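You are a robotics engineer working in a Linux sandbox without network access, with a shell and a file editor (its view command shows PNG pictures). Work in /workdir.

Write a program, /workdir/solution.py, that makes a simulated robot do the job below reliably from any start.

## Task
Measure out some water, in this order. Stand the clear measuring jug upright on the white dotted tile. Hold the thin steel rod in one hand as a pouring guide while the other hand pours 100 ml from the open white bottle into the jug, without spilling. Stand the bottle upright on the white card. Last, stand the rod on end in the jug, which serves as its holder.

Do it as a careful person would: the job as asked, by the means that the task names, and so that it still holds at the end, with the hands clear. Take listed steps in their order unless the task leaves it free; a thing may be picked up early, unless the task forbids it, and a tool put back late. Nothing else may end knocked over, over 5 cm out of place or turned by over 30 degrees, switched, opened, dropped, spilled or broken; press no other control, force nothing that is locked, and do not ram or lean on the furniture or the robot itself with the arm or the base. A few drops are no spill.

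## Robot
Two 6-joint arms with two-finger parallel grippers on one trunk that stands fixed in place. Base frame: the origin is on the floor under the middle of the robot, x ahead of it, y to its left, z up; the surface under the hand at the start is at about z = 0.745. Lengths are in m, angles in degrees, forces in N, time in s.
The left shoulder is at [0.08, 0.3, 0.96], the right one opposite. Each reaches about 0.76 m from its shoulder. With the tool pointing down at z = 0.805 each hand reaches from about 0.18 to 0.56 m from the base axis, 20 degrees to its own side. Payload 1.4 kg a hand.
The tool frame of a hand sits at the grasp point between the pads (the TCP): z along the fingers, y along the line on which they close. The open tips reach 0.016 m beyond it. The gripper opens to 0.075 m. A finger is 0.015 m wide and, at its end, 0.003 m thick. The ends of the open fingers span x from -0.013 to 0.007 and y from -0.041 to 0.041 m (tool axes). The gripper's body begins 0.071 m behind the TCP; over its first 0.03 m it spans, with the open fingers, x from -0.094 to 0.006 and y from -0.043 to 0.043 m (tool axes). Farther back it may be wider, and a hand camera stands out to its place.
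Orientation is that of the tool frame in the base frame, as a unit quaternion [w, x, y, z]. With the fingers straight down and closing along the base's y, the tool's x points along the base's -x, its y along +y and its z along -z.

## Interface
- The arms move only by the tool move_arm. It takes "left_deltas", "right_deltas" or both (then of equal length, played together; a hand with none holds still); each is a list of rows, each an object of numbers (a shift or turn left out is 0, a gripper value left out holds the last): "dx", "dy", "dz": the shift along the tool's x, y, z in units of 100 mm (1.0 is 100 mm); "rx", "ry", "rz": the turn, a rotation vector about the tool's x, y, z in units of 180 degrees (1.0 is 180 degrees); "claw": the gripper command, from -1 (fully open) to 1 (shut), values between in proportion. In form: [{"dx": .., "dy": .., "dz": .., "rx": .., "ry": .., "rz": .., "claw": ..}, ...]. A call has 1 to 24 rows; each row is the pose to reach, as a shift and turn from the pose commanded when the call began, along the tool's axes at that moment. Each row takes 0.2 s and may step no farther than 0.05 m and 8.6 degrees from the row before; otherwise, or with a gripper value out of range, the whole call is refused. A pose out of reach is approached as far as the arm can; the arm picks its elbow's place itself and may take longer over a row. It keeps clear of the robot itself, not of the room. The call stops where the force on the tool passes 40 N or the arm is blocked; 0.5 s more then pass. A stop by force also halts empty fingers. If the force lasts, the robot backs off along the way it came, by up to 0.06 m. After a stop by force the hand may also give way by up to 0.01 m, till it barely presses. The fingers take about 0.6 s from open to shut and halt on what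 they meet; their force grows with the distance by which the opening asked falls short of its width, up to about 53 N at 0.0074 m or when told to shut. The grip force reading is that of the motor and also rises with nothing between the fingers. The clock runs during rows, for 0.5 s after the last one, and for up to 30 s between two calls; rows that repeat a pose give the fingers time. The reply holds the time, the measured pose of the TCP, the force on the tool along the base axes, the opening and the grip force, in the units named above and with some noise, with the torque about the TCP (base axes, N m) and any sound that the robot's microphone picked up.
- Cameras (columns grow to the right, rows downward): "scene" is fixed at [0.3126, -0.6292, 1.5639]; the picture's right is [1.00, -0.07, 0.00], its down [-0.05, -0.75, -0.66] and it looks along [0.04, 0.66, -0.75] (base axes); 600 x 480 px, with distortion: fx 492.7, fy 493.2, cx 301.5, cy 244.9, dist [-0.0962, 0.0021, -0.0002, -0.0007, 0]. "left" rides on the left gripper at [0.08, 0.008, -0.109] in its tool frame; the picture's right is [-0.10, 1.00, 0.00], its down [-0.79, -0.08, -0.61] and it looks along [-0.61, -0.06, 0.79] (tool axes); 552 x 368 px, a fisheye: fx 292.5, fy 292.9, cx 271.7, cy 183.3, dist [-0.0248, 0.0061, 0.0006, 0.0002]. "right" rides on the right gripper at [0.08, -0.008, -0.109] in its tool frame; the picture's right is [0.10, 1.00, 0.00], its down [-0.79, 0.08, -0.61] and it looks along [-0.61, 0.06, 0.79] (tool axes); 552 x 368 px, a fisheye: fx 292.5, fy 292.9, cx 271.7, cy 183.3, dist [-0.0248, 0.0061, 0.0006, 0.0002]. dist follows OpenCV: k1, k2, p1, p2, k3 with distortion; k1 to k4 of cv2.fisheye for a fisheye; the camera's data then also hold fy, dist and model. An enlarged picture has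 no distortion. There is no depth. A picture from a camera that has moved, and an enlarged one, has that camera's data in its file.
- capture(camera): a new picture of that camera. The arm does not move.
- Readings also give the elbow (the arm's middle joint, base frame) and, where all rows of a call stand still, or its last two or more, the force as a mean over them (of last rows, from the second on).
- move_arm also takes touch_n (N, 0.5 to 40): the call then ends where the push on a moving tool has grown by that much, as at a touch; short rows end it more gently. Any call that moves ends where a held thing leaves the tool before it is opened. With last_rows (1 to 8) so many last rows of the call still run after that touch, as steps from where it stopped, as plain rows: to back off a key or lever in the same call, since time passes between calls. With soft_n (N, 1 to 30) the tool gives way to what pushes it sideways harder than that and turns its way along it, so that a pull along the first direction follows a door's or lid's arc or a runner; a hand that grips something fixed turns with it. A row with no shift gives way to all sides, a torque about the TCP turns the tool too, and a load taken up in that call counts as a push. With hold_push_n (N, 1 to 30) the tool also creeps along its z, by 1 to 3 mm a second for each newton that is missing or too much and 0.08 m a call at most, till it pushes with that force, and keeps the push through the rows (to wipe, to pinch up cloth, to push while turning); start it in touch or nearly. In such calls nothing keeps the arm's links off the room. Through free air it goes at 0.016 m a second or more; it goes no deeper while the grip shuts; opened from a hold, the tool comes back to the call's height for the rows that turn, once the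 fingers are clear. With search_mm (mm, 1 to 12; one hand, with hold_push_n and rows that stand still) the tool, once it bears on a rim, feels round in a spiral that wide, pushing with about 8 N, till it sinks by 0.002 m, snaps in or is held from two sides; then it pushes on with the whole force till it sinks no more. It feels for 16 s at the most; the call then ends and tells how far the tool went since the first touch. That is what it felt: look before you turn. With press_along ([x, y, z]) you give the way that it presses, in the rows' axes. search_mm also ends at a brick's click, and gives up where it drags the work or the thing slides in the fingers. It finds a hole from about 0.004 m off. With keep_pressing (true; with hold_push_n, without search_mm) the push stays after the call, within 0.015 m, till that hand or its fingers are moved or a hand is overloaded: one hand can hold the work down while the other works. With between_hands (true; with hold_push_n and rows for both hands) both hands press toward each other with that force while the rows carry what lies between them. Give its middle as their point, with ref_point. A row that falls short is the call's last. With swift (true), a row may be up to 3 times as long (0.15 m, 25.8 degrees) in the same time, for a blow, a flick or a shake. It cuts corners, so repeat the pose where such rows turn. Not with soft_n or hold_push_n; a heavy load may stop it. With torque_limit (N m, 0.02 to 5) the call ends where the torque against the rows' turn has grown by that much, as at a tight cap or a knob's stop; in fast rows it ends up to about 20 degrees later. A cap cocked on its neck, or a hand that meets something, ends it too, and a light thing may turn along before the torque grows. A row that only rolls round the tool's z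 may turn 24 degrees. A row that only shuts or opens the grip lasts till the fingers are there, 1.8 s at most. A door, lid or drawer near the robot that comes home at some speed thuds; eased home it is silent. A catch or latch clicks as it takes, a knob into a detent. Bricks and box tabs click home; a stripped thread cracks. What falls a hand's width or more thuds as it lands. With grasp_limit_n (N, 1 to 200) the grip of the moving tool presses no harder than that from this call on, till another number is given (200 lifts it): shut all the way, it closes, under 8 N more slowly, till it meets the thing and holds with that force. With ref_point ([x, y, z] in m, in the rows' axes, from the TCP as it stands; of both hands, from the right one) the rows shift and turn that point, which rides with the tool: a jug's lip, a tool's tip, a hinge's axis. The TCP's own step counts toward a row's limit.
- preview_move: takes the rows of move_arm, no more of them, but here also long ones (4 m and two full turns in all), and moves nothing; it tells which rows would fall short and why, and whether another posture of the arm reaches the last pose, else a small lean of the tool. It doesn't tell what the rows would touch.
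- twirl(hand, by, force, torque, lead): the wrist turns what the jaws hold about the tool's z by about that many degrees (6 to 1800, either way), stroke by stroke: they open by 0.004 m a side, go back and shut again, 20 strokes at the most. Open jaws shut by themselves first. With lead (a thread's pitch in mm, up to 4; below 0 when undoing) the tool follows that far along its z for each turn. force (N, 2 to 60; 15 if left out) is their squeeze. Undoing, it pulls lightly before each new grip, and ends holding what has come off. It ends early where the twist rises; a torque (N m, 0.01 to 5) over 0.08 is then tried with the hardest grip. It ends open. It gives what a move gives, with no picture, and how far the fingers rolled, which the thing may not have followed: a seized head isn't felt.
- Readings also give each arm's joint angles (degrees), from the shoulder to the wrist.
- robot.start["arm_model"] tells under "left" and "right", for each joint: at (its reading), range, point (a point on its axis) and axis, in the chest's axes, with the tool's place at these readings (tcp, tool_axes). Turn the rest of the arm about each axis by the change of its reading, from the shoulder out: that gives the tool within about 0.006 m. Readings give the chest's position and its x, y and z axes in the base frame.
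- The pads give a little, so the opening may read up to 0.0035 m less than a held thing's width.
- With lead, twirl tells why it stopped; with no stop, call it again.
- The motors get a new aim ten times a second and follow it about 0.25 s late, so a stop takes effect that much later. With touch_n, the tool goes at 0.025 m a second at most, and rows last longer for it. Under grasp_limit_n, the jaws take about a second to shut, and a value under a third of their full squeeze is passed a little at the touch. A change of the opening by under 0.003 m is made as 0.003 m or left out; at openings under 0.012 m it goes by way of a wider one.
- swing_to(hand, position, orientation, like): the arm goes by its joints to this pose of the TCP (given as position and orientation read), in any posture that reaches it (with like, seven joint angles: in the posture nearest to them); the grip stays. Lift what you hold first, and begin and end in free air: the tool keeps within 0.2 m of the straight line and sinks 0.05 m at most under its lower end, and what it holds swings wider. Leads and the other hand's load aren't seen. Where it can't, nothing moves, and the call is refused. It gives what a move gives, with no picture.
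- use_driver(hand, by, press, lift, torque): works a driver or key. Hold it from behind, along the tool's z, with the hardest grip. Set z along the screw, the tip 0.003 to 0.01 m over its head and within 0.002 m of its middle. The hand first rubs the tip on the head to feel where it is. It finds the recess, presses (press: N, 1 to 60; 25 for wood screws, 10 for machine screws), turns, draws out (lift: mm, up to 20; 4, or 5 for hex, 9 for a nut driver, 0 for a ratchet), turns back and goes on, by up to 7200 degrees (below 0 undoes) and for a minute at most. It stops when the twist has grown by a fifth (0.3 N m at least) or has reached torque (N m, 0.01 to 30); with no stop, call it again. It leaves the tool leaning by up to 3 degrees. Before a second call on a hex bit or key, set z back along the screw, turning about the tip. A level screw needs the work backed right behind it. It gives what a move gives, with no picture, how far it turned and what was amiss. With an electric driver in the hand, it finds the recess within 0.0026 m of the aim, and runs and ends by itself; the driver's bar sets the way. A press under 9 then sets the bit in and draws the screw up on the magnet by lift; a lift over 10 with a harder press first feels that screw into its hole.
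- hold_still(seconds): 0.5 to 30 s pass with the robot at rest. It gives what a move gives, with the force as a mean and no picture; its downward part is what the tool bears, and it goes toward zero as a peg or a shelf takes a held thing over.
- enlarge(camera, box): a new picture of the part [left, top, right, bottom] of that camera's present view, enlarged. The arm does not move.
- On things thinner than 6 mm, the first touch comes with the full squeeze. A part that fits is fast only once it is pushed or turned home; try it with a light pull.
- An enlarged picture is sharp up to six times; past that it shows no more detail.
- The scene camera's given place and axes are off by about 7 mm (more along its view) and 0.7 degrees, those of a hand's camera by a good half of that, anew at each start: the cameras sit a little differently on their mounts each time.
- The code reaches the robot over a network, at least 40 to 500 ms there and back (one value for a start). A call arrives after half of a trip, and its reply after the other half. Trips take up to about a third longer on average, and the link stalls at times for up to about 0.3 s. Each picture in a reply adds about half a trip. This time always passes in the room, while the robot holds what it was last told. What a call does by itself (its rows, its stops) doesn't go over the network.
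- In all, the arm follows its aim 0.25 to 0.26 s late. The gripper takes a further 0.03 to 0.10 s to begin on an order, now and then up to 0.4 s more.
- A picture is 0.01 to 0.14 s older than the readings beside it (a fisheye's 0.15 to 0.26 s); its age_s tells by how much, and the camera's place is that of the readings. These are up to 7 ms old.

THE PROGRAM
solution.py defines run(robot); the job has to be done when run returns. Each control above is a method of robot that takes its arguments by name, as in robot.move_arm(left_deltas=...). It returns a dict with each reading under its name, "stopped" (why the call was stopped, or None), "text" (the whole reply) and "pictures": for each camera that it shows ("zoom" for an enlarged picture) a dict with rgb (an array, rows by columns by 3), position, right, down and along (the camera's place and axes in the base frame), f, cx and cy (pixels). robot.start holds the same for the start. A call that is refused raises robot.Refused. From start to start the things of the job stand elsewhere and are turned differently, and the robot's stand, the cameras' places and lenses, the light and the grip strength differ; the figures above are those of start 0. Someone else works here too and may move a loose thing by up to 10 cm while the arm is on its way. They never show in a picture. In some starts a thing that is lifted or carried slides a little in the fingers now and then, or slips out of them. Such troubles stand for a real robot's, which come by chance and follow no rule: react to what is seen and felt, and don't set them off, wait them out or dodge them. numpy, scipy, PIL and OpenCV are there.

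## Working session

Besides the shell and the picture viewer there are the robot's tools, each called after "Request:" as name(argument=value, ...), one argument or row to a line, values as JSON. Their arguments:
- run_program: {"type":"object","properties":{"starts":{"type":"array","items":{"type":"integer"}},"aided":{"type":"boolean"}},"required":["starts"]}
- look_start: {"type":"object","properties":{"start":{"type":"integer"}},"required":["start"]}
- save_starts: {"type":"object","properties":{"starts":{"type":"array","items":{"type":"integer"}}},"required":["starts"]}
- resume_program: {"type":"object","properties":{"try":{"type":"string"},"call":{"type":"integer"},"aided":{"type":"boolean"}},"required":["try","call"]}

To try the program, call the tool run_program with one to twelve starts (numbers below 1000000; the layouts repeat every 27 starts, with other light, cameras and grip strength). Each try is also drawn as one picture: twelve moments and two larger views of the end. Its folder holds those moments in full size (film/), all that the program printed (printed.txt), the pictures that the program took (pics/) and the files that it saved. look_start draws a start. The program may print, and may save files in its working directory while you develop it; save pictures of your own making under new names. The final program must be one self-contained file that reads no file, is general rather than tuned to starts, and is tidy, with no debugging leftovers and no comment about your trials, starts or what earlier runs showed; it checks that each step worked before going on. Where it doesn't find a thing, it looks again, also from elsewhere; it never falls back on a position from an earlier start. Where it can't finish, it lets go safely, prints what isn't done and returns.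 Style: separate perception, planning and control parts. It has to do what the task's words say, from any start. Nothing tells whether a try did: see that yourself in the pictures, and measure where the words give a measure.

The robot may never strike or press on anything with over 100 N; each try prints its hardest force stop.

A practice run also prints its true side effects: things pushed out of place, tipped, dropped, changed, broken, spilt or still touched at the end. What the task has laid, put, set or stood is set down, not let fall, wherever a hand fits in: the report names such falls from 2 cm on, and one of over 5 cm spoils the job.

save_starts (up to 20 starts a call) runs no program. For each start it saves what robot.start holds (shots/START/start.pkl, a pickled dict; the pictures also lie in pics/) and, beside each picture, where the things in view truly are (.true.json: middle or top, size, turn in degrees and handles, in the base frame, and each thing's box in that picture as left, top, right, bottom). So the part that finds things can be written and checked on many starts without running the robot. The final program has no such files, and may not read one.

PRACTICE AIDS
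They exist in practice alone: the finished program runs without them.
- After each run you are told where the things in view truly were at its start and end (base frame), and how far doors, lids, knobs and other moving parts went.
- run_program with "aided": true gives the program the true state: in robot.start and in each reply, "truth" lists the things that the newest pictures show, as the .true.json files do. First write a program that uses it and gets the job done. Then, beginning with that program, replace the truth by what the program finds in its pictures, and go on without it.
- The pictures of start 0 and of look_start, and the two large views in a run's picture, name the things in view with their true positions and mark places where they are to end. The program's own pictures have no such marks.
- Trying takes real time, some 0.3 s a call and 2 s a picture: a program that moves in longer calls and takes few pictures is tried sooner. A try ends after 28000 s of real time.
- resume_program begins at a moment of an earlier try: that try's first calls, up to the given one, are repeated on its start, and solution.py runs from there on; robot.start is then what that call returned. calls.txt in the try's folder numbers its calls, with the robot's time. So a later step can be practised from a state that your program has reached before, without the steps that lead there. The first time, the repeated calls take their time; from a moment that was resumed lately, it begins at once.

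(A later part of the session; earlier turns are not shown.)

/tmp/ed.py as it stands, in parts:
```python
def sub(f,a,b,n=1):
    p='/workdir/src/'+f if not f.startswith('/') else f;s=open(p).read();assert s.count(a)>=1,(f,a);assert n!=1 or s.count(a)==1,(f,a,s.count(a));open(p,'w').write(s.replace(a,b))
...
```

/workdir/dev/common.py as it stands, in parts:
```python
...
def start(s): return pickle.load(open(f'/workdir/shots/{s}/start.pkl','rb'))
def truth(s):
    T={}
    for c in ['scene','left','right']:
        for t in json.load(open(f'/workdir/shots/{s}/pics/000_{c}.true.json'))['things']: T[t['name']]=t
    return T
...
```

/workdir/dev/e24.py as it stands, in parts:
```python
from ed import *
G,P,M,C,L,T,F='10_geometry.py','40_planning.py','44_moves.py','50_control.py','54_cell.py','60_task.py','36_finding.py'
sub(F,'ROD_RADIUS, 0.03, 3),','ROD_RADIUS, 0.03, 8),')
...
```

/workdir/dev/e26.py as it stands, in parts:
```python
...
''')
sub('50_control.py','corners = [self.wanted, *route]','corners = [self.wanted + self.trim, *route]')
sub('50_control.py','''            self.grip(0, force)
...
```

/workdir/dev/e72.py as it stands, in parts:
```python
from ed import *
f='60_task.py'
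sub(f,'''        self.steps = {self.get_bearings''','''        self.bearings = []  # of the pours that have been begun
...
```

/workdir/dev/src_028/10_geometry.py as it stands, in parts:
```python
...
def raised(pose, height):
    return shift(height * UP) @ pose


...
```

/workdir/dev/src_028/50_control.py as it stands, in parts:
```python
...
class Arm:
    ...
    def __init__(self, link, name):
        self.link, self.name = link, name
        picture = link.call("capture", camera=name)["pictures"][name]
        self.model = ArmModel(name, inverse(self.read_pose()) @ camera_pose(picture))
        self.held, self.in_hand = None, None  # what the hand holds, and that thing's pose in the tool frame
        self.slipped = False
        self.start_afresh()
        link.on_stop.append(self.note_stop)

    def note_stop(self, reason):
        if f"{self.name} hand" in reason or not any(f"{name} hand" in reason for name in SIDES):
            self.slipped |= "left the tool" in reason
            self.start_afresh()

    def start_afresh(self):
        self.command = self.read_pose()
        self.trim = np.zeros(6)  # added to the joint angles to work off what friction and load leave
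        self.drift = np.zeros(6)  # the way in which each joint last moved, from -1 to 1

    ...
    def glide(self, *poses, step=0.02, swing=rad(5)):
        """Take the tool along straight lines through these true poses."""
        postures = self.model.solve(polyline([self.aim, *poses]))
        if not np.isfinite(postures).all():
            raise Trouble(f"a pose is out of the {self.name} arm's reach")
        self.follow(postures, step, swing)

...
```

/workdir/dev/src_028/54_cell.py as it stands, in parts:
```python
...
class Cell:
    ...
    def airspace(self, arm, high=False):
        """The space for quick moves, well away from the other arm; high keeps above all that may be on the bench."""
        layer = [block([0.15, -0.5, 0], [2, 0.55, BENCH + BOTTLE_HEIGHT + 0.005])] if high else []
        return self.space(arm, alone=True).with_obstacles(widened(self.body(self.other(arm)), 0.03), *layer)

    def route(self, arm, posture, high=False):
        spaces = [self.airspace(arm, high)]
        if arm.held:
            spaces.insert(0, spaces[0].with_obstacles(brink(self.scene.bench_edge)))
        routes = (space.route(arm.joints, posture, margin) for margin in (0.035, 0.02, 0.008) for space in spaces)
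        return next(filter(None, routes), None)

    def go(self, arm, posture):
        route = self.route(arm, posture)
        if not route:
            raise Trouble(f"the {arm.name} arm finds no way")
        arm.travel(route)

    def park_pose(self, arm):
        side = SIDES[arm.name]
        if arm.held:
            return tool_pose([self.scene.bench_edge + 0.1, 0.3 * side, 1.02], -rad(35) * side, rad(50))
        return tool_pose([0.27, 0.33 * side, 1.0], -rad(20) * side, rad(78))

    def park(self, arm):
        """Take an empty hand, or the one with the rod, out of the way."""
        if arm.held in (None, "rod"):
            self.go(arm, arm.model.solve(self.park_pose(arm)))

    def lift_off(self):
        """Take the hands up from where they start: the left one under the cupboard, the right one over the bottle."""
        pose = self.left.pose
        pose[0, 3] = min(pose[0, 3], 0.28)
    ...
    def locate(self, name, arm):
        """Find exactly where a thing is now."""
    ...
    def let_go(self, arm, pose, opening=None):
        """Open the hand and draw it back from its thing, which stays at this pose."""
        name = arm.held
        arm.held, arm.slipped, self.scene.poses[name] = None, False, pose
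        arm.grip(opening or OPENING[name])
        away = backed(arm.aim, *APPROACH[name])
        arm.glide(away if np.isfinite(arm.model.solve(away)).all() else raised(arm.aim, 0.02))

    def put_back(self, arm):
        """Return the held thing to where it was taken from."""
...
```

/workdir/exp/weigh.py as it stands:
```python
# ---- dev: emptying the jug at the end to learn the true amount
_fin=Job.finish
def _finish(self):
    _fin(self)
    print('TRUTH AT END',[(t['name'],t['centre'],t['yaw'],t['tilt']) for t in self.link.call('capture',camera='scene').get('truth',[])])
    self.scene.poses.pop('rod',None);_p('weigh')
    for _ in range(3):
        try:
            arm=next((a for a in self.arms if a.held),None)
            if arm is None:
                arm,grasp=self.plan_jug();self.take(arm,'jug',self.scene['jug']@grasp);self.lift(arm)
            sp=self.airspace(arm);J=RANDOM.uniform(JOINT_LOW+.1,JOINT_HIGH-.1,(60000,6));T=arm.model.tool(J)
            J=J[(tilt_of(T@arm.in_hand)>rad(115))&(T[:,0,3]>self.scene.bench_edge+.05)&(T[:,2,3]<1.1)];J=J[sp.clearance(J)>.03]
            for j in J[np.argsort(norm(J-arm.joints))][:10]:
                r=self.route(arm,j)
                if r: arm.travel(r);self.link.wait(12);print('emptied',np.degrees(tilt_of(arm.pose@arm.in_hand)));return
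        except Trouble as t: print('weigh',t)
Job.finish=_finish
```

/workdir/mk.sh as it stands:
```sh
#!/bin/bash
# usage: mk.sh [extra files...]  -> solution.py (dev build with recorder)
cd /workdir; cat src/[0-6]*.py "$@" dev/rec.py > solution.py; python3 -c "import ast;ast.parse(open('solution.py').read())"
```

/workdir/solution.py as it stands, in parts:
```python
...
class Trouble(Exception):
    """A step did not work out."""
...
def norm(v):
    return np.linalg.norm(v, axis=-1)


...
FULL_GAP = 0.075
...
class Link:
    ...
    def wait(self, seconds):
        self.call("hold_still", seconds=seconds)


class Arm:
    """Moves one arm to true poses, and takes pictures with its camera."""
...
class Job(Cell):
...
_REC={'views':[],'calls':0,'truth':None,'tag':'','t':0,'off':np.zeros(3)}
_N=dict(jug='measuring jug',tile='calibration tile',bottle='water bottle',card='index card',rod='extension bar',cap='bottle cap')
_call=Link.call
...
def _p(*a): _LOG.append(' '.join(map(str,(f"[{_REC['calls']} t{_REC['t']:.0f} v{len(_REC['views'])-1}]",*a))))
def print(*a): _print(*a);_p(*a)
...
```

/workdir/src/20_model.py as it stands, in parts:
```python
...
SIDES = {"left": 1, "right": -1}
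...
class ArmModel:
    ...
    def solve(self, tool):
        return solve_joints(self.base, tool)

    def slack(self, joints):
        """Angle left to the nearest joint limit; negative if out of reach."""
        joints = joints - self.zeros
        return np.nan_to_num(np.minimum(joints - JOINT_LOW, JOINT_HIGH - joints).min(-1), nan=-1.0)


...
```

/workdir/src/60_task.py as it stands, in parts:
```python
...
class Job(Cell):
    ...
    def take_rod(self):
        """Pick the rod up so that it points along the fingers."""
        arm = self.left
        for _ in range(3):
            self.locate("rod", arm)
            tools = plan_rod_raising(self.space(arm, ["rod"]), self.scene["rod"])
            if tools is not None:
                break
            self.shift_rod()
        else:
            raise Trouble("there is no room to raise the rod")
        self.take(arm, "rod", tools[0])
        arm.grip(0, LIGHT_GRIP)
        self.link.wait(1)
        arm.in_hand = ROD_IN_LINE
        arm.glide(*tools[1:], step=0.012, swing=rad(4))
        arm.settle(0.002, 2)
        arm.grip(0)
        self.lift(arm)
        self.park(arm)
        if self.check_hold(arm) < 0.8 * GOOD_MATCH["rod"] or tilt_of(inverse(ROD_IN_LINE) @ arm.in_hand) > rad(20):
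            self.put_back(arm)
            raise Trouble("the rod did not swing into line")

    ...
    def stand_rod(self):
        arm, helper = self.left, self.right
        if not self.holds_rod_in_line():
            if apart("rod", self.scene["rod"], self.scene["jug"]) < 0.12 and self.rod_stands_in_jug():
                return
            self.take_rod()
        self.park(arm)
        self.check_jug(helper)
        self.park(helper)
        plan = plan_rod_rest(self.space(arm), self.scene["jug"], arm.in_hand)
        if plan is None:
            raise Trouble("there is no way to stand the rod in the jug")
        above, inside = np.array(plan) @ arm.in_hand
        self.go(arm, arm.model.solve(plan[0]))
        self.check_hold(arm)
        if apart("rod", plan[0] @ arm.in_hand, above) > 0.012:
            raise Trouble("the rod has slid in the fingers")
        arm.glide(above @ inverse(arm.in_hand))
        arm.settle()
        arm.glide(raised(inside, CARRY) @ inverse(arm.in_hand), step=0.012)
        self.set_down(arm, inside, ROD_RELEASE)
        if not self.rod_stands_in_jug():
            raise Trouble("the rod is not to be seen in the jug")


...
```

```bash
cd /workdir/dev; export OMP_NUM_THREADS=1 OPENBLAS_NUM_THREADS=1; cat > e73.py <<'E'
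from ed import *
f='50_control.py'
sub(f,'''        if f"{self.name} hand" in reason or not any(f"{name} hand" in reason for name in SIDES):
            self.slipped |= "left the tool" in reason
            self.start_afresh()
''','''        """A stop of either arm makes the robot take the measured poses of both as its commands."""
        self.slipped |= "left the tool" in reason and f"{self.name} hand" in reason
        self.jolted = True
        self.start_afresh()
''')
sub(f,'''        self.slipped = False
        self.start_afresh()
''','''        self.slipped = False
        self.jolted = False  # since a stop, the command is known only as well as the load's sag
        self.start_afresh()
''')
f='54_cell.py'
sub(f,'''            self.go(arm, arm.model.solve(self.park_pose(arm)))
''','''            self.go(arm, arm.model.solve(self.park_pose(arm)))
        if arm.jolted and not arm.held:
            arm.jolted = False
            arm.start_afresh()
''')
sub(f,'''        arm.glide(away if np.isfinite(arm.model.solve(away)).all() else raised(arm.aim, 0.02))
''','''        arm.glide(away if arm.model.slack(arm.model.solve(away)) > -0.04 else raised(arm.aim, 0.02))
''')
sub(f,'''        route = self.route(arm, posture)
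        if not route:''','''        route = self.route(arm, posture)
        if not route:''')
sub(f,'''        spaces = [self.airspace(arm, high)]
        if arm.held:
''','''        """Joint postures that lead to this one, or None. What has to stay upright cannot go this way."""
        if arm.held not in (None, "rod"):
            return None
        spaces = [self.airspace(arm, high)]
        if arm.held:
''')
f='60_task.py'
sub(f,'''        arm = self.left
        for _ in range(3):
            self.locate("rod", arm)
''','''        arm, helper = self.left, self.right
        if helper.held:
            self.put_back(helper)
            self.park(helper)
        for _ in range(3):
            self.locate("rod", arm)
''')
E
python e73.py; cat ../src/25_things.py; grep -n "self.go(\|self.route(\|travel(" ../src/*.py
```

```text
# ======================================================================================
# The things. Each has its frame at the middle of its foot, with z upward when it stands.
# ======================================================================================

BENCH, BENCH_DEPTH, NEAREST_BENCH = 0.745, 0.42, 0.18
TILE_TOP, TILE_HALF = BENCH + 0.016, 0.0495
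CARD_TOP = BENCH + 0.002
CARD_HALF = np.array([0.0635, 0.038])
CAP_RADIUS = 0.018

# The jug's x axis points to its handle.
JUG_HEIGHT, JUG_FLOOR, JUG_FOOT, JUG_RIM = 0.145, 0.003, 0.0495, 0.06
JUG_TAPER = math.atan2(JUG_RIM - JUG_FOOT, JUG_HEIGHT)
JUG_OUTLINE = np.array([(0, 0), (JUG_FOOT, 0), (JUG_RIM, JUG_HEIGHT)])
JUG_FITTINGS = np.array([(-0.06, 0, 0.136, 0.012), (0.068, 0, 0.133, 0.011), (0.082, 0, 0.133, 0.011)]
                        + [(0.094, 0, z, 0.012) for z in np.linspace(0.038, 0.128, 7)])

BOTTLE_HEIGHT, BOTTLE_RADIUS, BOTTLE_LIP = 0.188, 0.034, 0.014
BOTTLE_BALLS = np.array([(0, 0, z, 0.035) for z in np.linspace(0.035, 0.124, 5)]
                        + [(0, 0, 0.15, 0.022), (0, 0, 0.172, 0.018)]
                        + [(*point, 0.011) for point in ring([0, 0, 0.011], 0.024, 8)])

# The rod's foot is its thick end.
ROD_LENGTH, ROD_FOOT, ROD_RADIUS = 0.15, 0.009, 0.0055
ROD_PINCH, PAD_DEPTH = 0.13, 0.0095  # where along it the rod is pinched, and how far beyond the TCP
ROD_BALLS = np.array([(0, 0, z, 0.01 if z < 0.03 else 0.0065) for z in np.linspace(0.007, 0.145, 18)])


def jug_radius(height):
    return JUG_FOOT + height * math.tan(JUG_TAPER)


JUG_BALLS = np.vstack([JUG_FITTINGS, [(*point, 0.012) for z in (0.012, 0.05, 0.09, 0.133)
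                                      for point in ring([0, 0, z], jug_radius(z) - 0.01, 14)]])
HEIGHTS = {"jug": JUG_HEIGHT, "bottle": BOTTLE_HEIGHT, "rod": ROD_LENGTH}
BALLS = {"jug": JUG_BALLS, "bottle": BOTTLE_BALLS, "rod": ROD_BALLS}


def lying_rod(middle, yaw):
    """Pose of the rod on the bench, with its thin end towards the yaw."""
    pose = turn(Z, yaw) @ shift([0, 0, BENCH + 0.0074]) @ turn(Y, rad(91.6)) @ shift([0, 0, -ROD_LENGTH / 2])
    pose[..., :2, 3] += np.asarray(middle)[..., :2]
    return pose


def leaning_rod(place, bearing, lean):
    """Pose of the rod on the floor of a jug whose foot is level with this place, leaning towards the bearing."""
    tipped = shift([ROD_FOOT, 0, 0]) @ turn(Y, lean) @ shift([-ROD_FOOT, 0, 0])
    return shift(place + JUG_FLOOR * UP) @ turn(Z, bearing) @ tipped


def middle_of(name, pose):
    return apply(pose, HEIGHTS.get(name, 0) / 2 * UP)


def apart(name, pose, other):
    return norm(middle_of(name, pose) - middle_of(name, other))


def placed(pose, balls):
    return np.c_[apply(pose, balls[:, :3]), balls[:, 3]]


@dataclass
class Scene:
    """Where things were last seen."""
    bench_edge: float = NEAREST_BENCH
    poses: dict = field(default_factory=dict)

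    def __getitem__(self, name):
        return self.poses[name]

    def place(self, name):
        return self.poses[name][:3, 3]

    def dots(self):
        return self.poses["tile"] @ shift(-TILE_MIDDLE)

    def on_bench(self, points):
        """Whether the points lie well between the bench's front edge and its back."""
        return np.abs(points[..., 0] - self.bench_edge - BENCH_DEPTH / 2) < BENCH_DEPTH / 2 - 0.012

    def ground(self, points):
        """The points of the bench or the tile that lie under these."""
        over_tile = np.abs(apply(inverse(self["tile"]), points)[..., :2]).max(-1, keepdims=True) < TILE_HALF
        return np.concatenate([points[..., :2], np.where(over_tile, TILE_TOP, BENCH)], -1)

    def landing(self, name, pose):
        """Where a thing comes to rest if it falls straight down from this pose."""
        if name == "rod":
            return lying_rod(middle_of(name, pose), math.atan2(pose[1, 2], pose[0, 2]))
        return shift(self.ground(pose[:3, 3])) @ turn(Z, yaw_of(pose))


../src/50_control.py:128:    def travel(self, route):
../src/54_cell.py:50:        route = self.route(arm, posture)
../src/54_cell.py:53:        arm.travel(route)
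../src/54_cell.py:64:            self.go(arm, arm.model.solve(self.park_pose(arm)))
../src/54_cell.py:94:            route = self.route(arm, posture, high)
../src/54_cell.py:96:                arm.travel(route)
../src/54_cell.py:239:        self.go(arm, ready)
../src/54_cell.py:244:            self.go(arm, ready)
../src/54_cell.py:310:            self.go(arm, arm.model.solve(raised(pose @ inverse(arm.in_hand), CARRY)))
../src/54_cell.py:312:        self.go(arm, arm.model.solve(raised(tools[-1], CARRY)))
../src/60_task.py:198:        self.go(left, ready)
../src/60_task.py:203:            self.go(left, ready)
../src/60_task.py:327:        self.go(arm, arm.model.solve(plan[0]))
```

```bash
cd /workdir; cat src/36_finding.py
```

```text
# ======================================================================================
# Perception: finding the things on the bench
# ======================================================================================

SHAPES = {
    "jug": Lathe(((JUG_FOOT, 0, JUG_RIM - 0.0005, JUG_HEIGHT, 8),),
                 ((JUG_RIM - 0.0005, JUG_HEIGHT + 0.0005, 44, True), (0.0475, 0.0045, 14, True),
                  (0.05, 0.001, 9, False))),
    "bottle": Lathe(((BOTTLE_RADIUS, 0.01, BOTTLE_RADIUS, 0.124, 10), (0.032, 0.131, 0.018, 0.158, 4)),
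                    (*((BOTTLE_RADIUS, height, 8, False) for height in (0.004, 0.038, 0.103, 0.113)),
                     (0.0177, 0.1705, 5, False), (0.0137, BOTTLE_HEIGHT, 10, True))),
    "rod": Lathe(((ROD_FOOT, 0.001, ROD_FOOT, 0.022, 6), (ROD_FOOT, 0.022, ROD_RADIUS, 0.03, 8),
                  (ROD_RADIUS, 0.03, ROD_RADIUS, 0.148, 12)), ((ROD_FOOT, 0, 10, True), (0.005, ROD_LENGTH, 6, True))),
    "card": Rectangle(CARD_HALF),
}
ROD_TOP = Lathe(((ROD_RADIUS, 0.065, ROD_RADIUS, 0.148, 16),))  # the part that shows well inside the jug
JUG_HANDLE = ((Lathe(((0.0058, 0.03, 0.0072, 0.12, 14),)), shift([0.0945, 0, 0]), 0.75),
              (Lathe(((0.008, 0.063, 0.008, 0.085, 5),)), shift([0, 0, 0.133]) @ turn(Y, math.pi / 2), 0.25))
JUG_SCALE = rad(-83)
GOOD_MATCH = {"jug": 0.17, "bottle": 0.3, "rod": 0.28, "card": 0.4}
ROD_IN_JUG_MATCH = 0.175


class Map:
    """A grid of points on the bench, and what the pictures show there."""

    def __init__(self, low, high, step):
        x, y = np.meshgrid(np.arange(low[0], high[0], step), np.arange(low[1], high[1], step), indexing="ij")
        self.points, self.step = np.stack([x, y, BENCH + 0 * x], -1), step

    def layers(self, views, height=0.0):
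        """For each view: the logarithm of its colours on the grid, levelled, and where they can be used."""
        for view in views:
            pixels = view.project(self.points + height * UP)
            colour, usable = np.log(sample(view.rgb.astype(np.float32), pixels) + 12), view.usable(pixels)
            if usable.any():
                yield colour - np.median(colour[usable], 0), usable

    def colours(self, views, height=0.0):
        """The median over the views, which leaves out what stands above the bench."""
        layers = [np.where(usable[..., None], colour, np.inf) for colour, usable in self.layers(views, height)]
        stack = np.sort(layers, 0)
        middle = np.maximum(np.isfinite(stack).sum(0) - 1, 0) // 2
        return np.nan_to_num(np.take_along_axis(stack, middle[None], 0)[0], posinf=0.0)

    def bar(self, yaw, half_length, half_width):
        """Filter that takes the mean over a turned rectangle."""
        points = np.abs(sheet(turn(Z, -yaw), 0.11, self.step)[..., :2])
        return np.clip(([half_length, half_width] - points) / self.step + 0.5, 0, 1).prod(-1).T

    def mean(self, image, weights):
        return cv2.filter2D(image.astype(np.float32), -1, weights / weights.sum(), borderType=cv2.BORDER_CONSTANT)

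    def apart_from(self, scene, names):
        radii = {"tile": 0.065, "card": 0.05, "bottle": 0.05, "jug": 0.05, "cap": 0.03}
        clear = np.ones(self.points.shape[:2], bool)
        for name in set(names) & set(scene.poses):
            clear &= norm(self.points[..., :2] - scene.place(name)[:2]) > radii[name]
        return clear

    def peaks(self, score, count, apart=0.04):
        """Grid indices of the best places, some way from each other."""
        score = score.copy()
        for _ in range(count):
            index = np.unravel_index(score.argmax(), score.shape)
            yield index
            score[norm(self.points - self.points[index]) < apart] = -np.inf


def bench_map(scene, step):
    return Map((scene.bench_edge, -0.42), (scene.bench_edge + BENCH_DEPTH + 0.02, 0.55), step)


def find_bench_edge(views):
    """Where the dark floor gives way to the bench, or None."""
    area = Map((0.12, -0.15), (0.5, 0.35), 0.004)
    profile = np.median(np.exp(area.colours(views).mean(2)), 1)
    rise = ndimage.gaussian_filter1d(profile, 2, order=1) / profile[-15:].mean()
    return area.points[rise.argmax(), 0, 0] if rise.max() > 0.03 else None


def white_patches(views, scene, count):
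    """Places where the tile may be."""
    area = bench_map(scene, 0.005)
    light = area.colours(views, TILE_TOP - BENCH).mean(2)
    return [area.points[index] for index in area.peaks(blur(light, 4) - blur(light, 12), count, 0.09)]


def find_cap(views, scene):
    area = bench_map(scene, 0.004)
    colour = area.colours(views, 0.01)
    blue = blur(colour[..., 2] - colour[..., 0], 2) * area.apart_from(scene, ["bottle"])
    return shift(area.points[next(area.peaks(blue, 1))]) if blue.max() > 0.5 else None


def card_guesses(area, views, scene):
    yaws = rad(np.arange(0, 180, 10))
    light = area.colours(views).mean(2)
    scores = []
    for yaw in yaws:
        inner, outer = area.bar(yaw, *CARD_HALF), area.bar(yaw, *(CARD_HALF + 0.012))
        scores.append(area.mean(light, inner) - area.mean(light, outer - inner))
    scores = np.array(scores) * area.apart_from(scene, ["tile"])
    return [raised(shift(area.points[i, j]), CARD_TOP - BENCH) @ turn(Z, yaws[scores[:, i, j].argmax()])
            for i, j in area.peaks(scores.max(0), 2)]


def rod_guesses(area, views, scene):
    yaws = rad(np.arange(0, 180, 5))
    edges, weight = 0.0, 1.0
    for colour, usable in area.layers(views, 0.005):
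        light = blur(colour.mean(2), 0.7)
        dx, dy = np.gradient(light)
        usable = cv2.erode(usable.astype(np.uint8), np.ones((5, 5)))
        edges = edges + usable * (dx + 1j * dy) ** 2 / (dx * dx + dy * dy + 0.03 ** 2)
        weight = weight + usable
    edges = edges / weight * scene.on_bench(area.points) * area.apart_from(scene, ["tile", "bottle"])
    if "card" in scene.poses:
        edges *= (np.abs(apply(inverse(scene["card"]), area.points)[..., :2]) > CARD_HALF + 0.008).any(-1)
    scores = []
    for yaw in yaws:
        along = -(edges * np.exp(-2j * yaw)).real
        inner, outer = area.bar(yaw, ROD_LENGTH / 2, 0.007), area.bar(yaw, ROD_LENGTH / 2 + 0.03, 0.007)
        scores.append(area.mean(along, inner) - 0.8 * area.mean(along, outer - inner))
    scores = np.array(scores)
    return [lying_rod(area.points[i, j], yaws[scores[:, i, j].argmax()]) for i, j in area.peaks(scores.max(0), 3)]


def standing_guesses(name, area, views, scene):
    clear = area.apart_from(scene, ["bottle", "card"] if name == "jug" else ["tile"])
    places, scores = scene.ground(area.points), np.zeros(clear.shape)
    scores[clear] = outline_score(SHAPES[name], shift(places[clear]), views, 0.0025)
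    return [shift(places[index]) for index in area.peaks(scores, 3 if name == "jug" else 2)]


def scale_marks(views, pose, yaws):
    """How much red print shows on the jug's wall towards each of the yaws."""
    angles, heights = np.meshgrid(yaws, np.arange(0.012, 0.128, 0.001))
    points = apply(pose, jug_radius(heights)[..., None] * heading(angles) + heights[..., None] * UP)
    total, count = 0.0, 0.5
    for view in views:
        colour = np.log(view.rgb.astype(np.float32) + 12)
        red = blur(colour[..., 0] - colour[..., 1], 0.8)
        marks = np.clip(red - blur(red, 0.008 * view.focal[0] / norm(pose[:3, 3] - view.eye)) - 0.05, 0, 0.1)
        pixels = view.project(points)
        facing = (unit(view.eye - points) * (heading(angles) @ pose[:3, :3].T)).sum(-1)
        weight = view.usable(pixels) * np.clip(4 * facing, 0, 1)
        total, count = total + weight * sample(marks, pixels), count + weight
    return ndimage.gaussian_filter1d((total / count).mean(0), len(yaws) / 24, mode="wrap")


def jug_turn(views, pose, before=None):
    """The jug's pose turned about its axis to match its handle and scale; in doubt, as it was before."""
    yaws = rad(np.arange(0, 360, 1.5))
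    turned = pose @ turn(Z, yaws)
    scores = sum(share * outline_score(part, turned @ offset, views, 0.001) for part, offset, share in JUG_HANDLE)
    scores = scores + np.minimum(40 * scale_marks(views, pose, yaws + JUG_SCALE), 0.2)
    if before is not None:
        scores += 0.1 * np.exp(-(wrap(yaws + yaw_of(pose) - yaw_of(before)) / rad(15)) ** 2)
    return turned[scores.argmax()]


def refit(name, views, guess, reach):
    """Fit a thing that stands or lies on a level top; returns its pose and how well it matches."""
    if name != "rod":
        return fit(SHAPES[name], views, guess, [0, 0, 12 * reach * (name == "card"), reach, reach, 0])
    middle, yaw = middle_of(name, guess), math.atan2(guess[1, 2], guess[0, 2])
    frame = shift(middle) @ turn(Z, yaw)
    return max((fit(SHAPES[name], views, lying_rod(middle, way), [0, 0, 8 * reach, 1.5 * reach, reach / 2, 0], frame)
                for way in (yaw, yaw + math.pi)), key=lambda found: found[1])


def find(name, views, scene):
    """The best match for a thing, round where it was last seen or else anywhere: its pose and how well it matches."""
    area, guesses = bench_map(scene, {"rod": 0.002, "card": 0.004}.get(name, 0.006)), []
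    if name in scene.poses:
        near, reach = middle_of(name, scene[name]), 0.13 if name in ("jug", "bottle") else 0.22
        low, high = np.maximum(near - reach, area.points[0, 0]), np.minimum(near + reach, area.points[-1, -1])
        area = Map(low, high, area.step)
        guesses.append(scene[name])
    wide = [view for view in views if view.fisheye is not None]
    if name in ("jug", "bottle"):
        guesses += standing_guesses(name, area, wide, scene)
    else:
        guesses += (rod_guesses if name == "rod" else card_guesses)(area, wide, scene)
    fits = [refit(name, views[::1 + len(views) // 12], guess, 0.01) for guess in guesses]
    return max(fits, key=lambda found: found[1])


def still_there(name, views, scene):
    """Whether the views bear out the place where a thing was last seen."""
    match = refit(name, views, scene[name], 0.003)[1]
    rival, rival_match = find(name, views, scene)
    outdone = rival_match > match + 0.04 and 0.01 < apart(name, rival, scene[name]) < 0.12
    return match > 0.7 * GOOD_MATCH[name] and not outdone


# How far a held thing may have turned and shifted about the pads; they close along y, and z is the thing's axis.
PLAY_IN_HAND = {"jug": [0.04, 0.08, 0.2, 0.004, 0.003, 0.008], "bottle": [0.02, 0.1, 0, 0.005, 0.002, 0.008],
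                "rod": [0.03, 0.3, 0, 0.003, 0.002, 0.008]}


def find_in_hand(name, views, tool, guess):
    """Pose of a held thing in the tool frame, and how well it matches."""
    pose = tool @ guess
    frame = shift(apply(tool, PAD_DEPTH * UP))
    frame[:3, 2], frame[:3, 0] = pose[:3, 2], unit(np.cross(tool[:3, 1], pose[:3, 2]))
    frame[:3, 1] = np.cross(frame[:3, 2], frame[:3, 0])
    fits = [fit(SHAPES[name], views, pose @ shift(slide * UP), PLAY_IN_HAND[name], frame, 0.015)
            for slide in (0, 0, -0.008, -0.016, -0.026, 0.008)]
    found, match = max(fits, key=lambda entry: entry[1] - 2 * apart(name, entry[0], pose))
    return inverse(tool) @ found, match


def both_sides_match(views, rod):
    """How well the weaker of the rod's two sides shows; a view counts the more, the longer the rod appears in it."""
    matches, lengths = [], []
    for view in views:
        points, tangents = (part.reshape(2, -1, 3) for part in ROD_TOP.outline(apply(inverse(rod), view.eye)[None]))
        points = apply(rod, points)
        total, shown = edge_match(view, points, tangents @ rod[:3, :3].T, 0.0007)
        matches.append((total / (shown + 4)).min())
        lengths.append(shown.min() * np.nan_to_num(norm(view.project(points[0, 0]) - view.project(points[0, -1]))) + 1)
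    return np.average(matches, weights=lengths)


def find_rod_in_jug(views, jug):
    """The best match for a rod that stands on the jug's floor: its pose and how well it matches."""
    lean, bearing, out, veer = grid(rad(np.arange(0, 38, 2)), rad(np.arange(0, 360, 5)), np.arange(0, 0.04, 0.006),
                                    rad(np.arange(0, 360, 20)))
    rods = leaning_rod(jug[:3, 3] + out[:, None] * heading(bearing + veer), bearing, lean)
    reach = norm((rods[:, :3, 3] + ROD_LENGTH * rods[:, :3, 2] - jug[:3, 3])[:, :2])
    rods = rods[(lean + bearing == 0) | (np.abs(reach - JUG_RIM + 0.003) < 0.008)]
    scores, places, fits = outline_score(ROD_TOP, rods, views, 0.0015), rods[:, :3] @ [0, 0, 0.11, 1], []
    for _ in range(10):
        best = scores.argmax()
        scores[norm(places - places[best]) < 0.008] = -1
        fits.append(fit(ROD_TOP, views, rods[best], [0.06, 0.06, 0, 0.006, 0.006, 0])[0])
    return max(((rod, both_sides_match(views, rod)) for rod in fits), key=lambda found: found[1])
```

```bash
cd /workdir; cat > exp/faults.py <<'E'
# ---- dev: fault injection (aided practice only), chosen by the layout's tile position
import json as _json
_F={'plan':[],'armed':None}
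_FAULTS=FAULTS_HERE
_send=Arm.send
def _fsend(self,commands,gap=None,**o):
    a=_F['armed']
    if a and gap is None and self.held==a[0]:
        a[1]-=1
        if a[1]<0:
            _F['armed']=None;_send(self,commands[:max(1,len(commands)//2)])
            if a[2]=='slip':
                g=self.gap;_send(self,np.array([self.command]*3),min(FULL_GAP,g+.016));self.link.wait(.5)
                why=f'stopped (injected, {self.name} hand): the held thing left the tool'
            else: why=f'{self.name} hand out of reach (injected)'
            _p('INJECT',a)
            for n in self.link.on_stop: n(why)
            raise Trouble(why)
    _send(self,commands,gap,**o)
Arm.send=_fsend
def _arm_at(owner,n):
    f=getattr(owner,n)
    def g(*a,**k):
        if _F['plan'] and _F['plan'][0][0]==n and not _F['armed']: _F['armed']=list(_F['plan'].pop(0)[1:])
        return f(*a,**k)
    g.__name__=n;setattr(owner,n,g)
for _n in ('stand_jug','take_rod','take_bottle','line_up','dose','stand_bottle','stand_rod'): _arm_at(Job,_n)
_jinit=Job.__init__
def _finit(self,robot):
    c=[t['centre'] for t in robot.start['truth'] if t['name']=='calibration tile'][0]
    _F['plan']=[list(x) for x in min(_FAULTS,key=lambda e:norm(np.subtract(e[0],c[:2])))[1]];print('faults',_F['plan']);_jinit(self,robot)
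Job.__init__=_finit
E
cat > dev/mkfaults.py <<'E'
import sys;sys.path.insert(0,'/workdir/dev')
from common import truth
def mk(table):
    L=[(truth(s%27)['calibration tile']['centre'][:2],f) for s,f in table.items()]
    open('/workdir/exp/faults_now.py','w').write(open('/workdir/exp/faults.py').read().replace('FAULTS_HERE',repr(L)))
E
cd dev; python - <<'E'
from mkfaults import mk
mk({204:[],
 207:[('line_up','rod',0,'slip')],
 208:[('line_up','bottle',0,'slip')],
 209:[('stand_bottle','bottle',1,'slip')],
 210:[('stand_rod','rod',1,'slip')],
 211:[('dose','bottle',11,'stop')],
 212:[('stand_jug','jug',4,'slip')],
 213:[('take_bottle','bottle',1,'slip')]})
E
cd ..; ./mk.sh exp/faults_now.py exp/weigh.py; python -c "import ast;ast.parse(open('solution.py').read())"
```

```text
(no output)
```

Request:
run_program(
  starts=[204,207,208,209,210,211,212,213],
  aided=true,
)

```text
start 204: the program ran to its end; ended at 1024 s after 497 calls; force stops 0; side effects: jug is still touched; picture: runs/030_start204/film.png
truly, at the start (base frame, m): measuring jug middle [0.494, 0.113, 0.817], turned -108.0 degrees; calibration tile middle [0.335, 0.032, 0.753], turned -83.0 degrees; extension bar middle [0.223, 0.123, 0.754], turned -96.0 degrees; water bottle middle [0.327, -0.122, 0.839], turned 164.0 degrees; index card middle [0.512, -0.147, 0.746], turned -151.0 degrees; bottle cap middle [0.53, 0.37, 0.753], turned 0.0 degrees
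truly, at the end (base frame, m): measuring jug middle [0.321, 0.029, 0.876], turned 172.0 degrees; calibration tile middle [0.335, 0.032, 0.753], turned -83.0 degrees; extension bar middle [0.309, 0.045, 0.883], turned 164.0 degrees; water bottle middle [0.515, -0.157, 0.841], turned 162.0 degrees; index card middle [0.512, -0.145, 0.746], turned -151.0 degrees
truly, parts that move: right wall cupboard door turns from 0 (shut) to 108 (open) degrees: 0 at the start, 0 to 0 on the way, 0 at the end
faults []
The jug holds about 102 ml.
TRUTH AT END [('measuring jug', [0.323, 0.033, 0.833], 174.0, 0), ('calibration tile', [0.335, 0.032, 0.753], -83.0, 0), ('extension bar', [0.316, 0.056, 0.84], 131.0, 78), ('water bottle', [0.515, -0.157, 0.841], 162.0, 0), ('index card', [0.512, -0.145, 0.746], -151.0, 0), ('bottle cap', [0.53, 0.37, 0.753], 0.0, 0)]
real time 1451 cpu 107 calls 497 pictures 170 MB 516

start 207: the program ran to its end; ended at 1300 s after 689 calls; force stops 0; side effects: extension bar on the floor; jug is still touched; picture: runs/030_start207/film.png
truly, at the start (base frame, m): measuring jug middle [0.642, 0.103, 0.817], turned -83.0 degrees; calibration tile middle [0.446, 0.018, 0.753], turned -65.0 degrees; extension bar middle [0.369, 0.185, 0.754], turned -48.0 degrees; water bottle middle [0.372, -0.163, 0.839], turned 174.0 degrees; index card middle [0.585, -0.157, 0.746], turned 149.0 degrees; bottle cap middle [0.63, 0.37, 0.753], turned 0.0 degrees
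truly, at the end (base frame, m): measuring jug middle [0.429, 0.009, 0.875], turned 175.0 degrees; calibration tile middle [0.446, 0.018, 0.753], turned -65.0 degrees; water bottle middle [0.372, -0.163, 0.839], turned 177.0 degrees; index card middle [0.585, -0.157, 0.746], turned 149.0 degrees; bottle cap middle [0.63, 0.37, 0.753], turned 0.0 degrees
truly, parts that move: right wall cupboard door turns from 0 (shut) to 108 (open) degrees: 0 at the start, 0 to 0 on the way, 0 at the end
faults [['line_up', 'rod', 0, 'slip']]
Trouble in pouring the water along the rod: stopped (injected, left hand): the held thing left the tool.
Trouble in pouring the water along the rod: the rod is not where it seemed to be.
Trouble in pouring the water along the rod: the rod is not to be seen.
Trouble in pouring the water along the rod: the rod is not where it seemed to be.
Trouble in pouring the water along the rod: the rod cannot be picked up.
Trouble in pouring the water along the rod: the rod cannot be picked up.
Trouble in pouring the water along the rod: the rod is not to be seen.
Trouble in pouring the water along the rod: the rod is not to be seen.
Not done: pouring the water along the rod.
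Not done: standing the bottle on the card.
Not done: standing the rod in the jug.
The jug holds about 0 ml.
TRUTH AT END [('measuring jug', [0.439, 0.011, 0.833], -176.0, 0), ('calibration tile', [0.446, 0.018, 0.753], -65.0, 0), ('water bottle', [0.372, -0.163, 0.839], 177.0, 0), ('index card', [0.585, -0.157, 0.746], 149.0, 0), ('bottle cap', [0.63, 0.37, 0.753], 0.0, 0)]
real time 1314 cpu 155 calls 689 pictures 264 MB 516

start 208: the program ran to its end; ended at 948 s after 537 calls; force stops 0; side effects: jug is still touched; picture: runs/030_start208/film.png
truly, at the start (base frame, m): measuring jug middle [0.576, 0.16, 0.817], turned 47.0 degrees; calibration tile middle [0.336, 0.039, 0.753], turned -101.0 degrees; extension bar middle [0.345, 0.227, 0.754], turned 108.0 degrees; water bottle middle [0.41, -0.242, 0.839], turned -99.0 degrees; index card middle [0.519, -0.206, 0.746], turned 3.0 degrees; bottle cap middle [0.58, 0.32, 0.753], turned 0.0 degrees
truly, at the end (base frame, m): measuring jug middle [0.351, 0.026, 0.876], turned -26.0 degrees; calibration tile middle [0.336, 0.039, 0.753], turned -101.0 degrees; extension bar middle [0.306, 0.038, 0.881], turned -172.0 degrees; water bottle middle [0.522, -0.207, 0.841], turned -90.0 degrees; index card middle [0.522, -0.202, 0.746], turned 3.0 degrees
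truly, parts that move: right wall cupboard door turns from 0 (shut) to 108 (open) degrees: 0 at the start, 0 to 0 on the way, 0 at the end
faults [['line_up', 'bottle', 0, 'slip']]
Trouble in pouring the water along the rod: stopped (injected, right hand): the held thing left the tool.
The jug holds about 98 ml.
TRUTH AT END [('measuring jug', [0.349, 0.031, 0.833], -20.0, 0), ('calibration tile', [0.336, 0.039, 0.753], -101.0, 0), ('extension bar', [0.327, 0.066, 0.84], 105.0, 77), ('water bottle', [0.522, -0.207, 0.841], -90.0, 0), ('index card', [0.522, -0.202, 0.746], 3.0, 0), ('bottle cap', [0.58, 0.32, 0.753], 0.0, 0)]
real time 1590 cpu 139 calls 537 pictures 195 MB 527

start 209: the program ran to its end; ended at 1026 s after 607 calls; force stops 0; side effects: jug is still touched; picture: runs/030_start209/film.png
truly, at the start (base frame, m): measuring jug middle [0.521, 0.211, 0.817], turned -119.0 degrees; calibration tile middle [0.345, 0.05, 0.753], turned 14.0 degrees; extension bar middle [0.283, 0.216, 0.754], turned -106.0 degrees; water bottle middle [0.289, -0.167, 0.839], turned -117.0 degrees; index card middle [0.521, -0.034, 0.746], turned 40.0 degrees; bottle cap middle [0.53, 0.37, 0.753], turned 0.0 degrees
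truly, at the end (base frame, m): measuring jug middle [0.326, 0.046, 0.877], turned 165.0 degrees; calibration tile middle [0.345, 0.05, 0.753], turned 14.0 degrees; extension bar middle [0.362, 0.034, 0.877], turned -8.0 degrees; water bottle middle [0.559, -0.056, 0.841], turned -112.0 degrees; index card middle [0.561, -0.056, 0.746], turned 56.0 degrees; bottle cap middle [0.53, 0.37, 0.753], turned 0.0 degrees
truly, parts that move: right wall cupboard door turns from 0 (shut) to 108 (open) degrees: 0 at the start, 0 to 0 on the way, 0 at the end; left wall cupboard door turns from 0 (shut) to 108 (open) degrees: 0 at the start, 0 to 0 on the way, 0 at the end
faults [['stand_bottle', 'bottle', 1, 'slip']]
Trouble in standing the bottle on the card: stopped (injected, right hand): the held thing left the tool.
The jug holds about 102 ml.
TRUTH AT END [('measuring jug', [0.335, 0.048, 0.833], 174.0, 0), ('calibration tile', [0.345, 0.05, 0.753], 14.0, 0), ('extension bar', [0.318, 0.038, 0.84], -162.0, 78), ('water bottle', [0.559, -0.056, 0.841], -112.0, 0), ('index card', [0.561, -0.056, 0.746], 56.0, 0), ('bottle cap', [0.53, 0.37, 0.753], 0.0, 0)]
real time 1631 cpu 113 calls 607 pictures 218 MB 526

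start 210: the program ran to its end; ended at 1256 s after 704 calls; force stops 0; side effects: jug is still touched; picture: runs/030_start210/film.png
truly, at the start (base frame, m): measuring jug middle [0.608, 0.089, 0.817], turned -48.0 degrees; calibration tile middle [0.475, -0.135, 0.753], turned 113.0 degrees; extension bar middle [0.459, 0.247, 0.754], turned 80.0 degrees; water bottle middle [0.5, -0.282, 0.839], turned -161.0 degrees; index card middle [0.656, -0.222, 0.746], turned -47.0 degrees; bottle cap middle [0.63, 0.27, 0.753], turned 0.0 degrees
truly, at the end (base frame, m): measuring jug middle [0.482, -0.138, 0.875], turned -39.0 degrees; calibration tile middle [0.475, -0.135, 0.753], turned 113.0 degrees; extension bar middle [0.466, -0.121, 0.869], turned 143.0 degrees; water bottle middle [0.656, -0.227, 0.841], turned -132.0 degrees; index card middle [0.658, -0.221, 0.746], turned -47.0 degrees; bottle cap middle [0.63, 0.27, 0.753], turned 0.0 degrees
truly, parts that move: right wall cupboard door turns from 0 (shut) to 108 (open) degrees: 0 at the start, 0 to 0 on the way, 0 at the end
faults [['stand_rod', 'rod', 1, 'slip']]
Trouble in pouring the water along the rod: the rod is no longer where it was.
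Trouble in pouring the water along the rod: the rod is no longer where it was.
Trouble in standing the rod in the jug: stopped (injected, left hand): the held thing left the tool.
Trouble in standing the rod in the jug: move_arm: stopped in row 2 (left hand): the held thing left the tool; the commanded pose is now the measured one.
The jug holds about 98 ml.
TRUTH AT END [('measuring jug', [0.485, -0.145, 0.833], -37.0, 0), ('calibration tile', [0.475, -0.135, 0.753], 113.0, 0), ('extension bar', [0.457, -0.125, 0.834], 142.0, 61), ('water bottle', [0.656, -0.227, 0.841], -132.0, 0), ('index card', [0.658, -0.221, 0.746], -47.0, 0), ('bottle cap', [0.63, 0.27, 0.753], 0.0, 0)]
real time 1762 cpu 149 calls 703 pictures 256 MB 516

start 211: the program ran to its end; ended at 979 s after 538 calls; force stops 0; side effects: extension bar is still touched; jug is still touched; picture: runs/030_start211/film.png
truly, at the start (base frame, m): measuring jug middle [0.568, -0.014, 0.817], turned -2.0 degrees; calibration tile middle [0.388, 0.106, 0.753], turned -79.0 degrees; extension bar middle [0.403, 0.274, 0.754], turned 71.0 degrees; water bottle middle [0.317, -0.229, 0.839], turned -28.0 degrees; index card middle [0.494, -0.184, 0.746], turned -16.0 degrees; bottle cap middle [0.58, 0.32, 0.753], turned 0.0 degrees
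truly, at the end (base frame, m): measuring jug middle [0.399, 0.113, 0.875], turned 12.0 degrees; calibration tile middle [0.388, 0.106, 0.753], turned -79.0 degrees; extension bar middle [0.354, 0.145, 0.883], turned 122.0 degrees; water bottle middle [0.499, -0.186, 0.841], turned -7.0 degrees; index card middle [0.495, -0.183, 0.746], turned -16.0 degrees; bottle cap middle [0.58, 0.32, 0.753], turned 0.0 degrees
truly, parts that move: right wall cupboard door turns from 0 (shut) to 108 (open) degrees: 0 at the start, 0 to 0 on the way, 0 at the end
faults [['dose', 'bottle', 11, 'stop']]
Trouble in pouring the water along the rod: right hand out of reach (injected).
The jug holds about 100 ml.
TRUTH AT END [('measuring jug', [0.407, 0.104, 0.833], 10.0, 0), ('calibration tile', [0.388, 0.106, 0.753], -79.0, 0), ('extension bar', [0.376, 0.125, 0.838], 130.0, 111), ('water bottle', [0.499, -0.186, 0.841], -7.0, 0), ('index card', [0.495, -0.183, 0.746], -16.0, 0), ('bottle cap', [0.58, 0.32, 0.753], 0.0, 0)]
real time 1573 cpu 118 calls 538 pictures 183 MB 511

start 212: the program ran to its end; ended at 1011 s after 529 calls; force stops 0; side effects: jug is still touched; picture: runs/030_start212/film.png
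truly, at the start (base frame, m): measuring jug middle [0.572, 0.152, 0.817], turned 56.0 degrees; calibration tile middle [0.313, -0.031, 0.753], turned -26.0 degrees; extension bar middle [0.4, 0.129, 0.754], turned 101.0 degrees; water bottle middle [0.473, -0.157, 0.839], turned -72.0 degrees; index card middle [0.608, -0.14, 0.746], turned 82.0 degrees; bottle cap middle [0.58, 0.32, 0.753], turned 0.0 degrees
truly, at the end (base frame, m): measuring jug middle [0.333, -0.014, 0.876], turned 45.0 degrees; calibration tile middle [0.313, -0.031, 0.753], turned -26.0 degrees; extension bar middle [0.323, -0.027, 0.872], turned -45.0 degrees; water bottle middle [0.605, -0.144, 0.841], turned -50.0 degrees; index card middle [0.609, -0.139, 0.746], turned 81.0 degrees
truly, parts that move: right wall cupboard door turns from 0 (shut) to 108 (open) degrees: 0 at the start, 0 to 0 on the way, 0 at the end
faults [['stand_jug', 'jug', 4, 'slip']]
Trouble in standing the jug on the tile: stopped (injected, left hand): the held thing left the tool.
The jug holds about 101 ml.
TRUTH AT END [('measuring jug', [0.327, -0.026, 0.833], 33.0, 0), ('calibration tile', [0.313, -0.031, 0.753], -26.0, 0), ('extension bar', [0.285, -0.02, 0.839], 154.0, 91), ('water bottle', [0.605, -0.144, 0.841], -50.0, 0), ('index card', [0.609, -0.139, 0.746], 81.0, 0), ('bottle cap', [0.58, 0.32, 0.753], 0.0, 0)]
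real time 1507 cpu 106 calls 529 pictures 189 MB 507

start 213: the program ran to its end; ended at 1014 s after 564 calls; force stops 0; side effects: jug is still touched; picture: runs/030_start213/film.png
truly, at the start (base frame, m): measuring jug middle [0.589, 0.099, 0.817], turned 24.0 degrees; calibration tile middle [0.411, 0.034, 0.753], turned -73.0 degrees; extension bar middle [0.505, 0.294, 0.754], turned -35.0 degrees; water bottle middle [0.371, -0.109, 0.839], turned 139.0 degrees; index card middle [0.62, -0.084, 0.746], turned -137.0 degrees; bottle cap middle [0.63, 0.32, 0.753], turned 0.0 degrees
truly, at the end (base frame, m): measuring jug middle [0.413, 0.029, 0.877], turned 9.0 degrees; calibration tile middle [0.411, 0.034, 0.753], turned -73.0 degrees; extension bar middle [0.367, 0.024, 0.881], turned -171.0 degrees; water bottle middle [0.621, -0.086, 0.841], turned 159.0 degrees; index card middle [0.622, -0.083, 0.746], turned -137.0 degrees; bottle cap middle [0.63, 0.32, 0.753], turned 0.0 degrees
truly, parts that move: right wall cupboard door turns from 0 (shut) to 108 (open) degrees: 0 at the start, 0 to 0 on the way, 0 at the end
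faults [['take_bottle', 'bottle', 1, 'slip']]
Trouble in pouring the water along the rod: stopped (injected, right hand): the held thing left the tool.
Trouble in standing the rod in the jug: move_arm: right hand out of reach, approached as far as the arm can: row 5 (row 5: the arm would meet the robot's body; short by 0.011 m and 1.0 degrees).
The jug holds about 100 ml.
TRUTH AT END [('measuring jug', [0.425, 0.035, 0.833], 20.0, 0), ('calibration tile', [0.411, 0.034, 0.753], -73.0, 0), ('extension bar', [0.38, 0.017, 0.838], -163.0, 72), ('water bottle', [0.621, -0.086, 0.841], 159.0, 0), ('index card', [0.622, -0.083, 0.746], -137.0, 0), ('bottle cap', [0.63, 0.32, 0.753], 0.0, 0)]
real time 1611 cpu 132 calls 563 pictures 197 MB 515
```

```bash
cd /workdir; grep -n "card\|INJECT\|Trouble\|== done" runs/030_start209/log.txt | cut -c1-150; echo; grep -A12 INJECT runs/030_start207/log.txt | cut -c1-150; echo; grep -A25 INJECT runs/030_start211/log.txt | cut -c1-170;  grep -B8 INJECT runs/030_start211/log.txt | cut -c1-170
```

```text
5:[134 t195 v66] find card 26 0.79 err [-0.  0.  1.] yaw 39/40 tilt 0.0/0
9:[134 t195 v66] == done get_bearings
23:[193 t331 v86] == done stand_jug
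41:[246 t428 v102] == done take_rod
42:[252 t439 v106] find card 4 0.76 err [1. 2. 1.] yaw 40/40 tilt 0.0/0
49:[270 t479 v112] == done take_bottle
55:[281 t502 v114] == done line_up
84:[445 t774 v162] == done dose
85:[452 t789 v162] INJECT ['bottle', -1, 'slip']
86:[452 t789 v162] Trouble in standing the bottle on the card: stopped (injected, right hand): the held thing left the tool.
92:[476 t822 v174] find card 4 0.67 err [-0.  3.  1.] yaw 57/57 tilt 0.0/0
93:[482 t828 v178] find card 4 0.73 err [0. 1. 1.] yaw 57/57 tilt 0.0/0
94:[488 t832 v182] find card 4 0.67 err [0. 3. 1.] yaw 57/57 tilt 0.0/0
102:[506 t858 v188] == done take_bottle
106:[533 t894 v197] find card 4 0.54 err [1. 1. 1.] yaw 55/56 tilt 0.0/0
107:[533 t894 v197] == done stand_bottle
115:[583 t988 v216] == done stand_rod
117:[596 t1006 v216] TRUTH AT END [('measuring jug', [0.335, 0.048, 0.833], 174.0, 0), ('calibration tile', [0.345, 0.05, 0.753], 14.0, 0), ('extensio

[237 t393 v98] INJECT ['rod', -1, 'slip']
[237 t393 v98] Trouble in pouring the water along the rod: stopped (injected, left hand): the held thing left the tool.
[238 t395 v98] grip left (0.03,) 0.0303 0.0 [0.5, 0.7, -1.5]
[240 t398 v98] grip right (0,) 0.0666 60.2 [3.1, -0.1, -3.9]
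[250 t411 v98] grip right (0.075,) 0.0751 0.0 [-2.8, 0.9, 0.1]
[251 t413 v98]   no route right 33 12 0.035 [0.005 0.062]
[258 t425 v102] find rod 4 0.38 err [ 560. -460.  746.] yaw -46/-174 tilt 91.6/148
[264 t434 v106] find rod 4 0.25 err [ 420. -628.  746.] yaw 167/-174 tilt 91.6/148
[277 t458 v110] find rod 4 0.31 err [ 356. -714.  746.] yaw -70/-174 tilt 91.6/148
[283 t466 v114] find rod 4 0.27 err [ 357. -630.  746.] yaw -2/-174 tilt 91.6/148
[295 t488 v118] find rod 4 0.19 err [ 383. -794.  746.] yaw 80/-174 tilt 91.6/148
[317 t539 v126] find rod 8 0.20 err [ 613. -133.  746.] yaw -100/-174 tilt 91.6/148
[348 t608 v138] find rod 12 0.30 err [ 372. -738.  746.] yaw -80/-174 tilt 91.6/148

[256 t469 v102] INJECT ['bottle', -1, 'stop']
[259 t477 v102] Trouble in pouring the water along the rod: right hand out of reach (injected).
[259 t477 v102]   before firm grip 0.0103 52.0
[260 t478 v102] grip left (0,) 0.0103 51.9 [-1.2, -1.0, -3.2]
[261 t480 v102] grip right (0,) 0.0672 51.3 [0.9, -0.5, -0.3]
[261 t480 v102] pour bearing 150 back 0.003 slant 34 bottle 117.0 -0.9
[263 t487 v103] find jug 1 0.31 err [ 1. -2.  1.] yaw 9/10 tilt 0.0/0
[263 t487 v103] still there jug True
[265 t490 v103]   settle right bottle [6, 0, 3] [2, -1, 1]
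[267 t492 v104] in hand bottle 0.34 change [-1.1  0.4  1.2] [ 0.1 -1.1 -0.2] err [-2. -1.  1.] yaw 150/8 tilt 0.9/2
[272 t499 v104] == done line_up
[277 t509 v104]   settle right bottle [-5, -4, -13] [1, 1, 2]
[278 t509 v105] in hand bottle 0.40 change [ 0.7 -0.5 -0.8] [-0.1  0.6  0.1] err [-0. -1.  3.] yaw 150/21 tilt 50.1/51
[284 t509 v111] gauge usable 28
[289 t524 v112] level tilt 64.2 0.1 ml ['0.1/0.007']
[294 t534 v113] level tilt 67.5 0.3 ml ['0.3/0.006']
[299 t543 v114] level tilt 69.9 1.2 ml ['1.2/0.006']
[304 t553 v115] level tilt 71.7 0.2 ml ['0.2/0.006']
[309 t562 v116] level tilt 73.2 0.0 ml ['0.0/0.006']
[314 t572 v117] level tilt 74.4 0.1 ml ['0.1/0.006']
[319 t581 v118] level tilt 75.6 -0.1 ml ['-0.1/0.005']
[324 t591 v119] level tilt 76.7 0.5 ml ['0.5/0.006']
[329 t600 v120] level tilt 77.8 0.1 ml ['0.1/0.005']
[334 t610 v121] level tilt 78.9 0.3 ml ['0.3/0.006']
[339 t619 v122] level tilt 79.9 0.3 ml ['0.3/0.007']
[344 t629 v123] level tilt 81.0 -0.4 ml ['-0.4/0.014']
[221 t410 v92] in hand bottle 0.38 change [ 0.7 -1.1 -0.7] [ 0.3  0.5 -0.6] err [-2.  0.  1.] yaw 130/-11 tilt 0.7/3
[227 t418 v92] == done line_up
[231 t426 v92]   settle right bottle [-7, 1, -9] [0, -1, -1]
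[232 t426 v93] in hand bottle 0.42 change [ 0.4 -0.4 -0.4] [-0.1  0.3  0.3] err [ 0. -1.  2.] yaw 130/2 tilt 50.0/51
[238 t426 v99] gauge usable 32
[243 t441 v100] level tilt 47.0 0.1 ml ['0.1/0.007']
[248 t452 v101] level tilt 58.8 0.4 ml ['0.4/0.007']
[253 t462 v102] level tilt 63.9 0.4 ml ['0.4/0.008']
[256 t469 v102] INJECT ['bottle', -1, 'stop']
```

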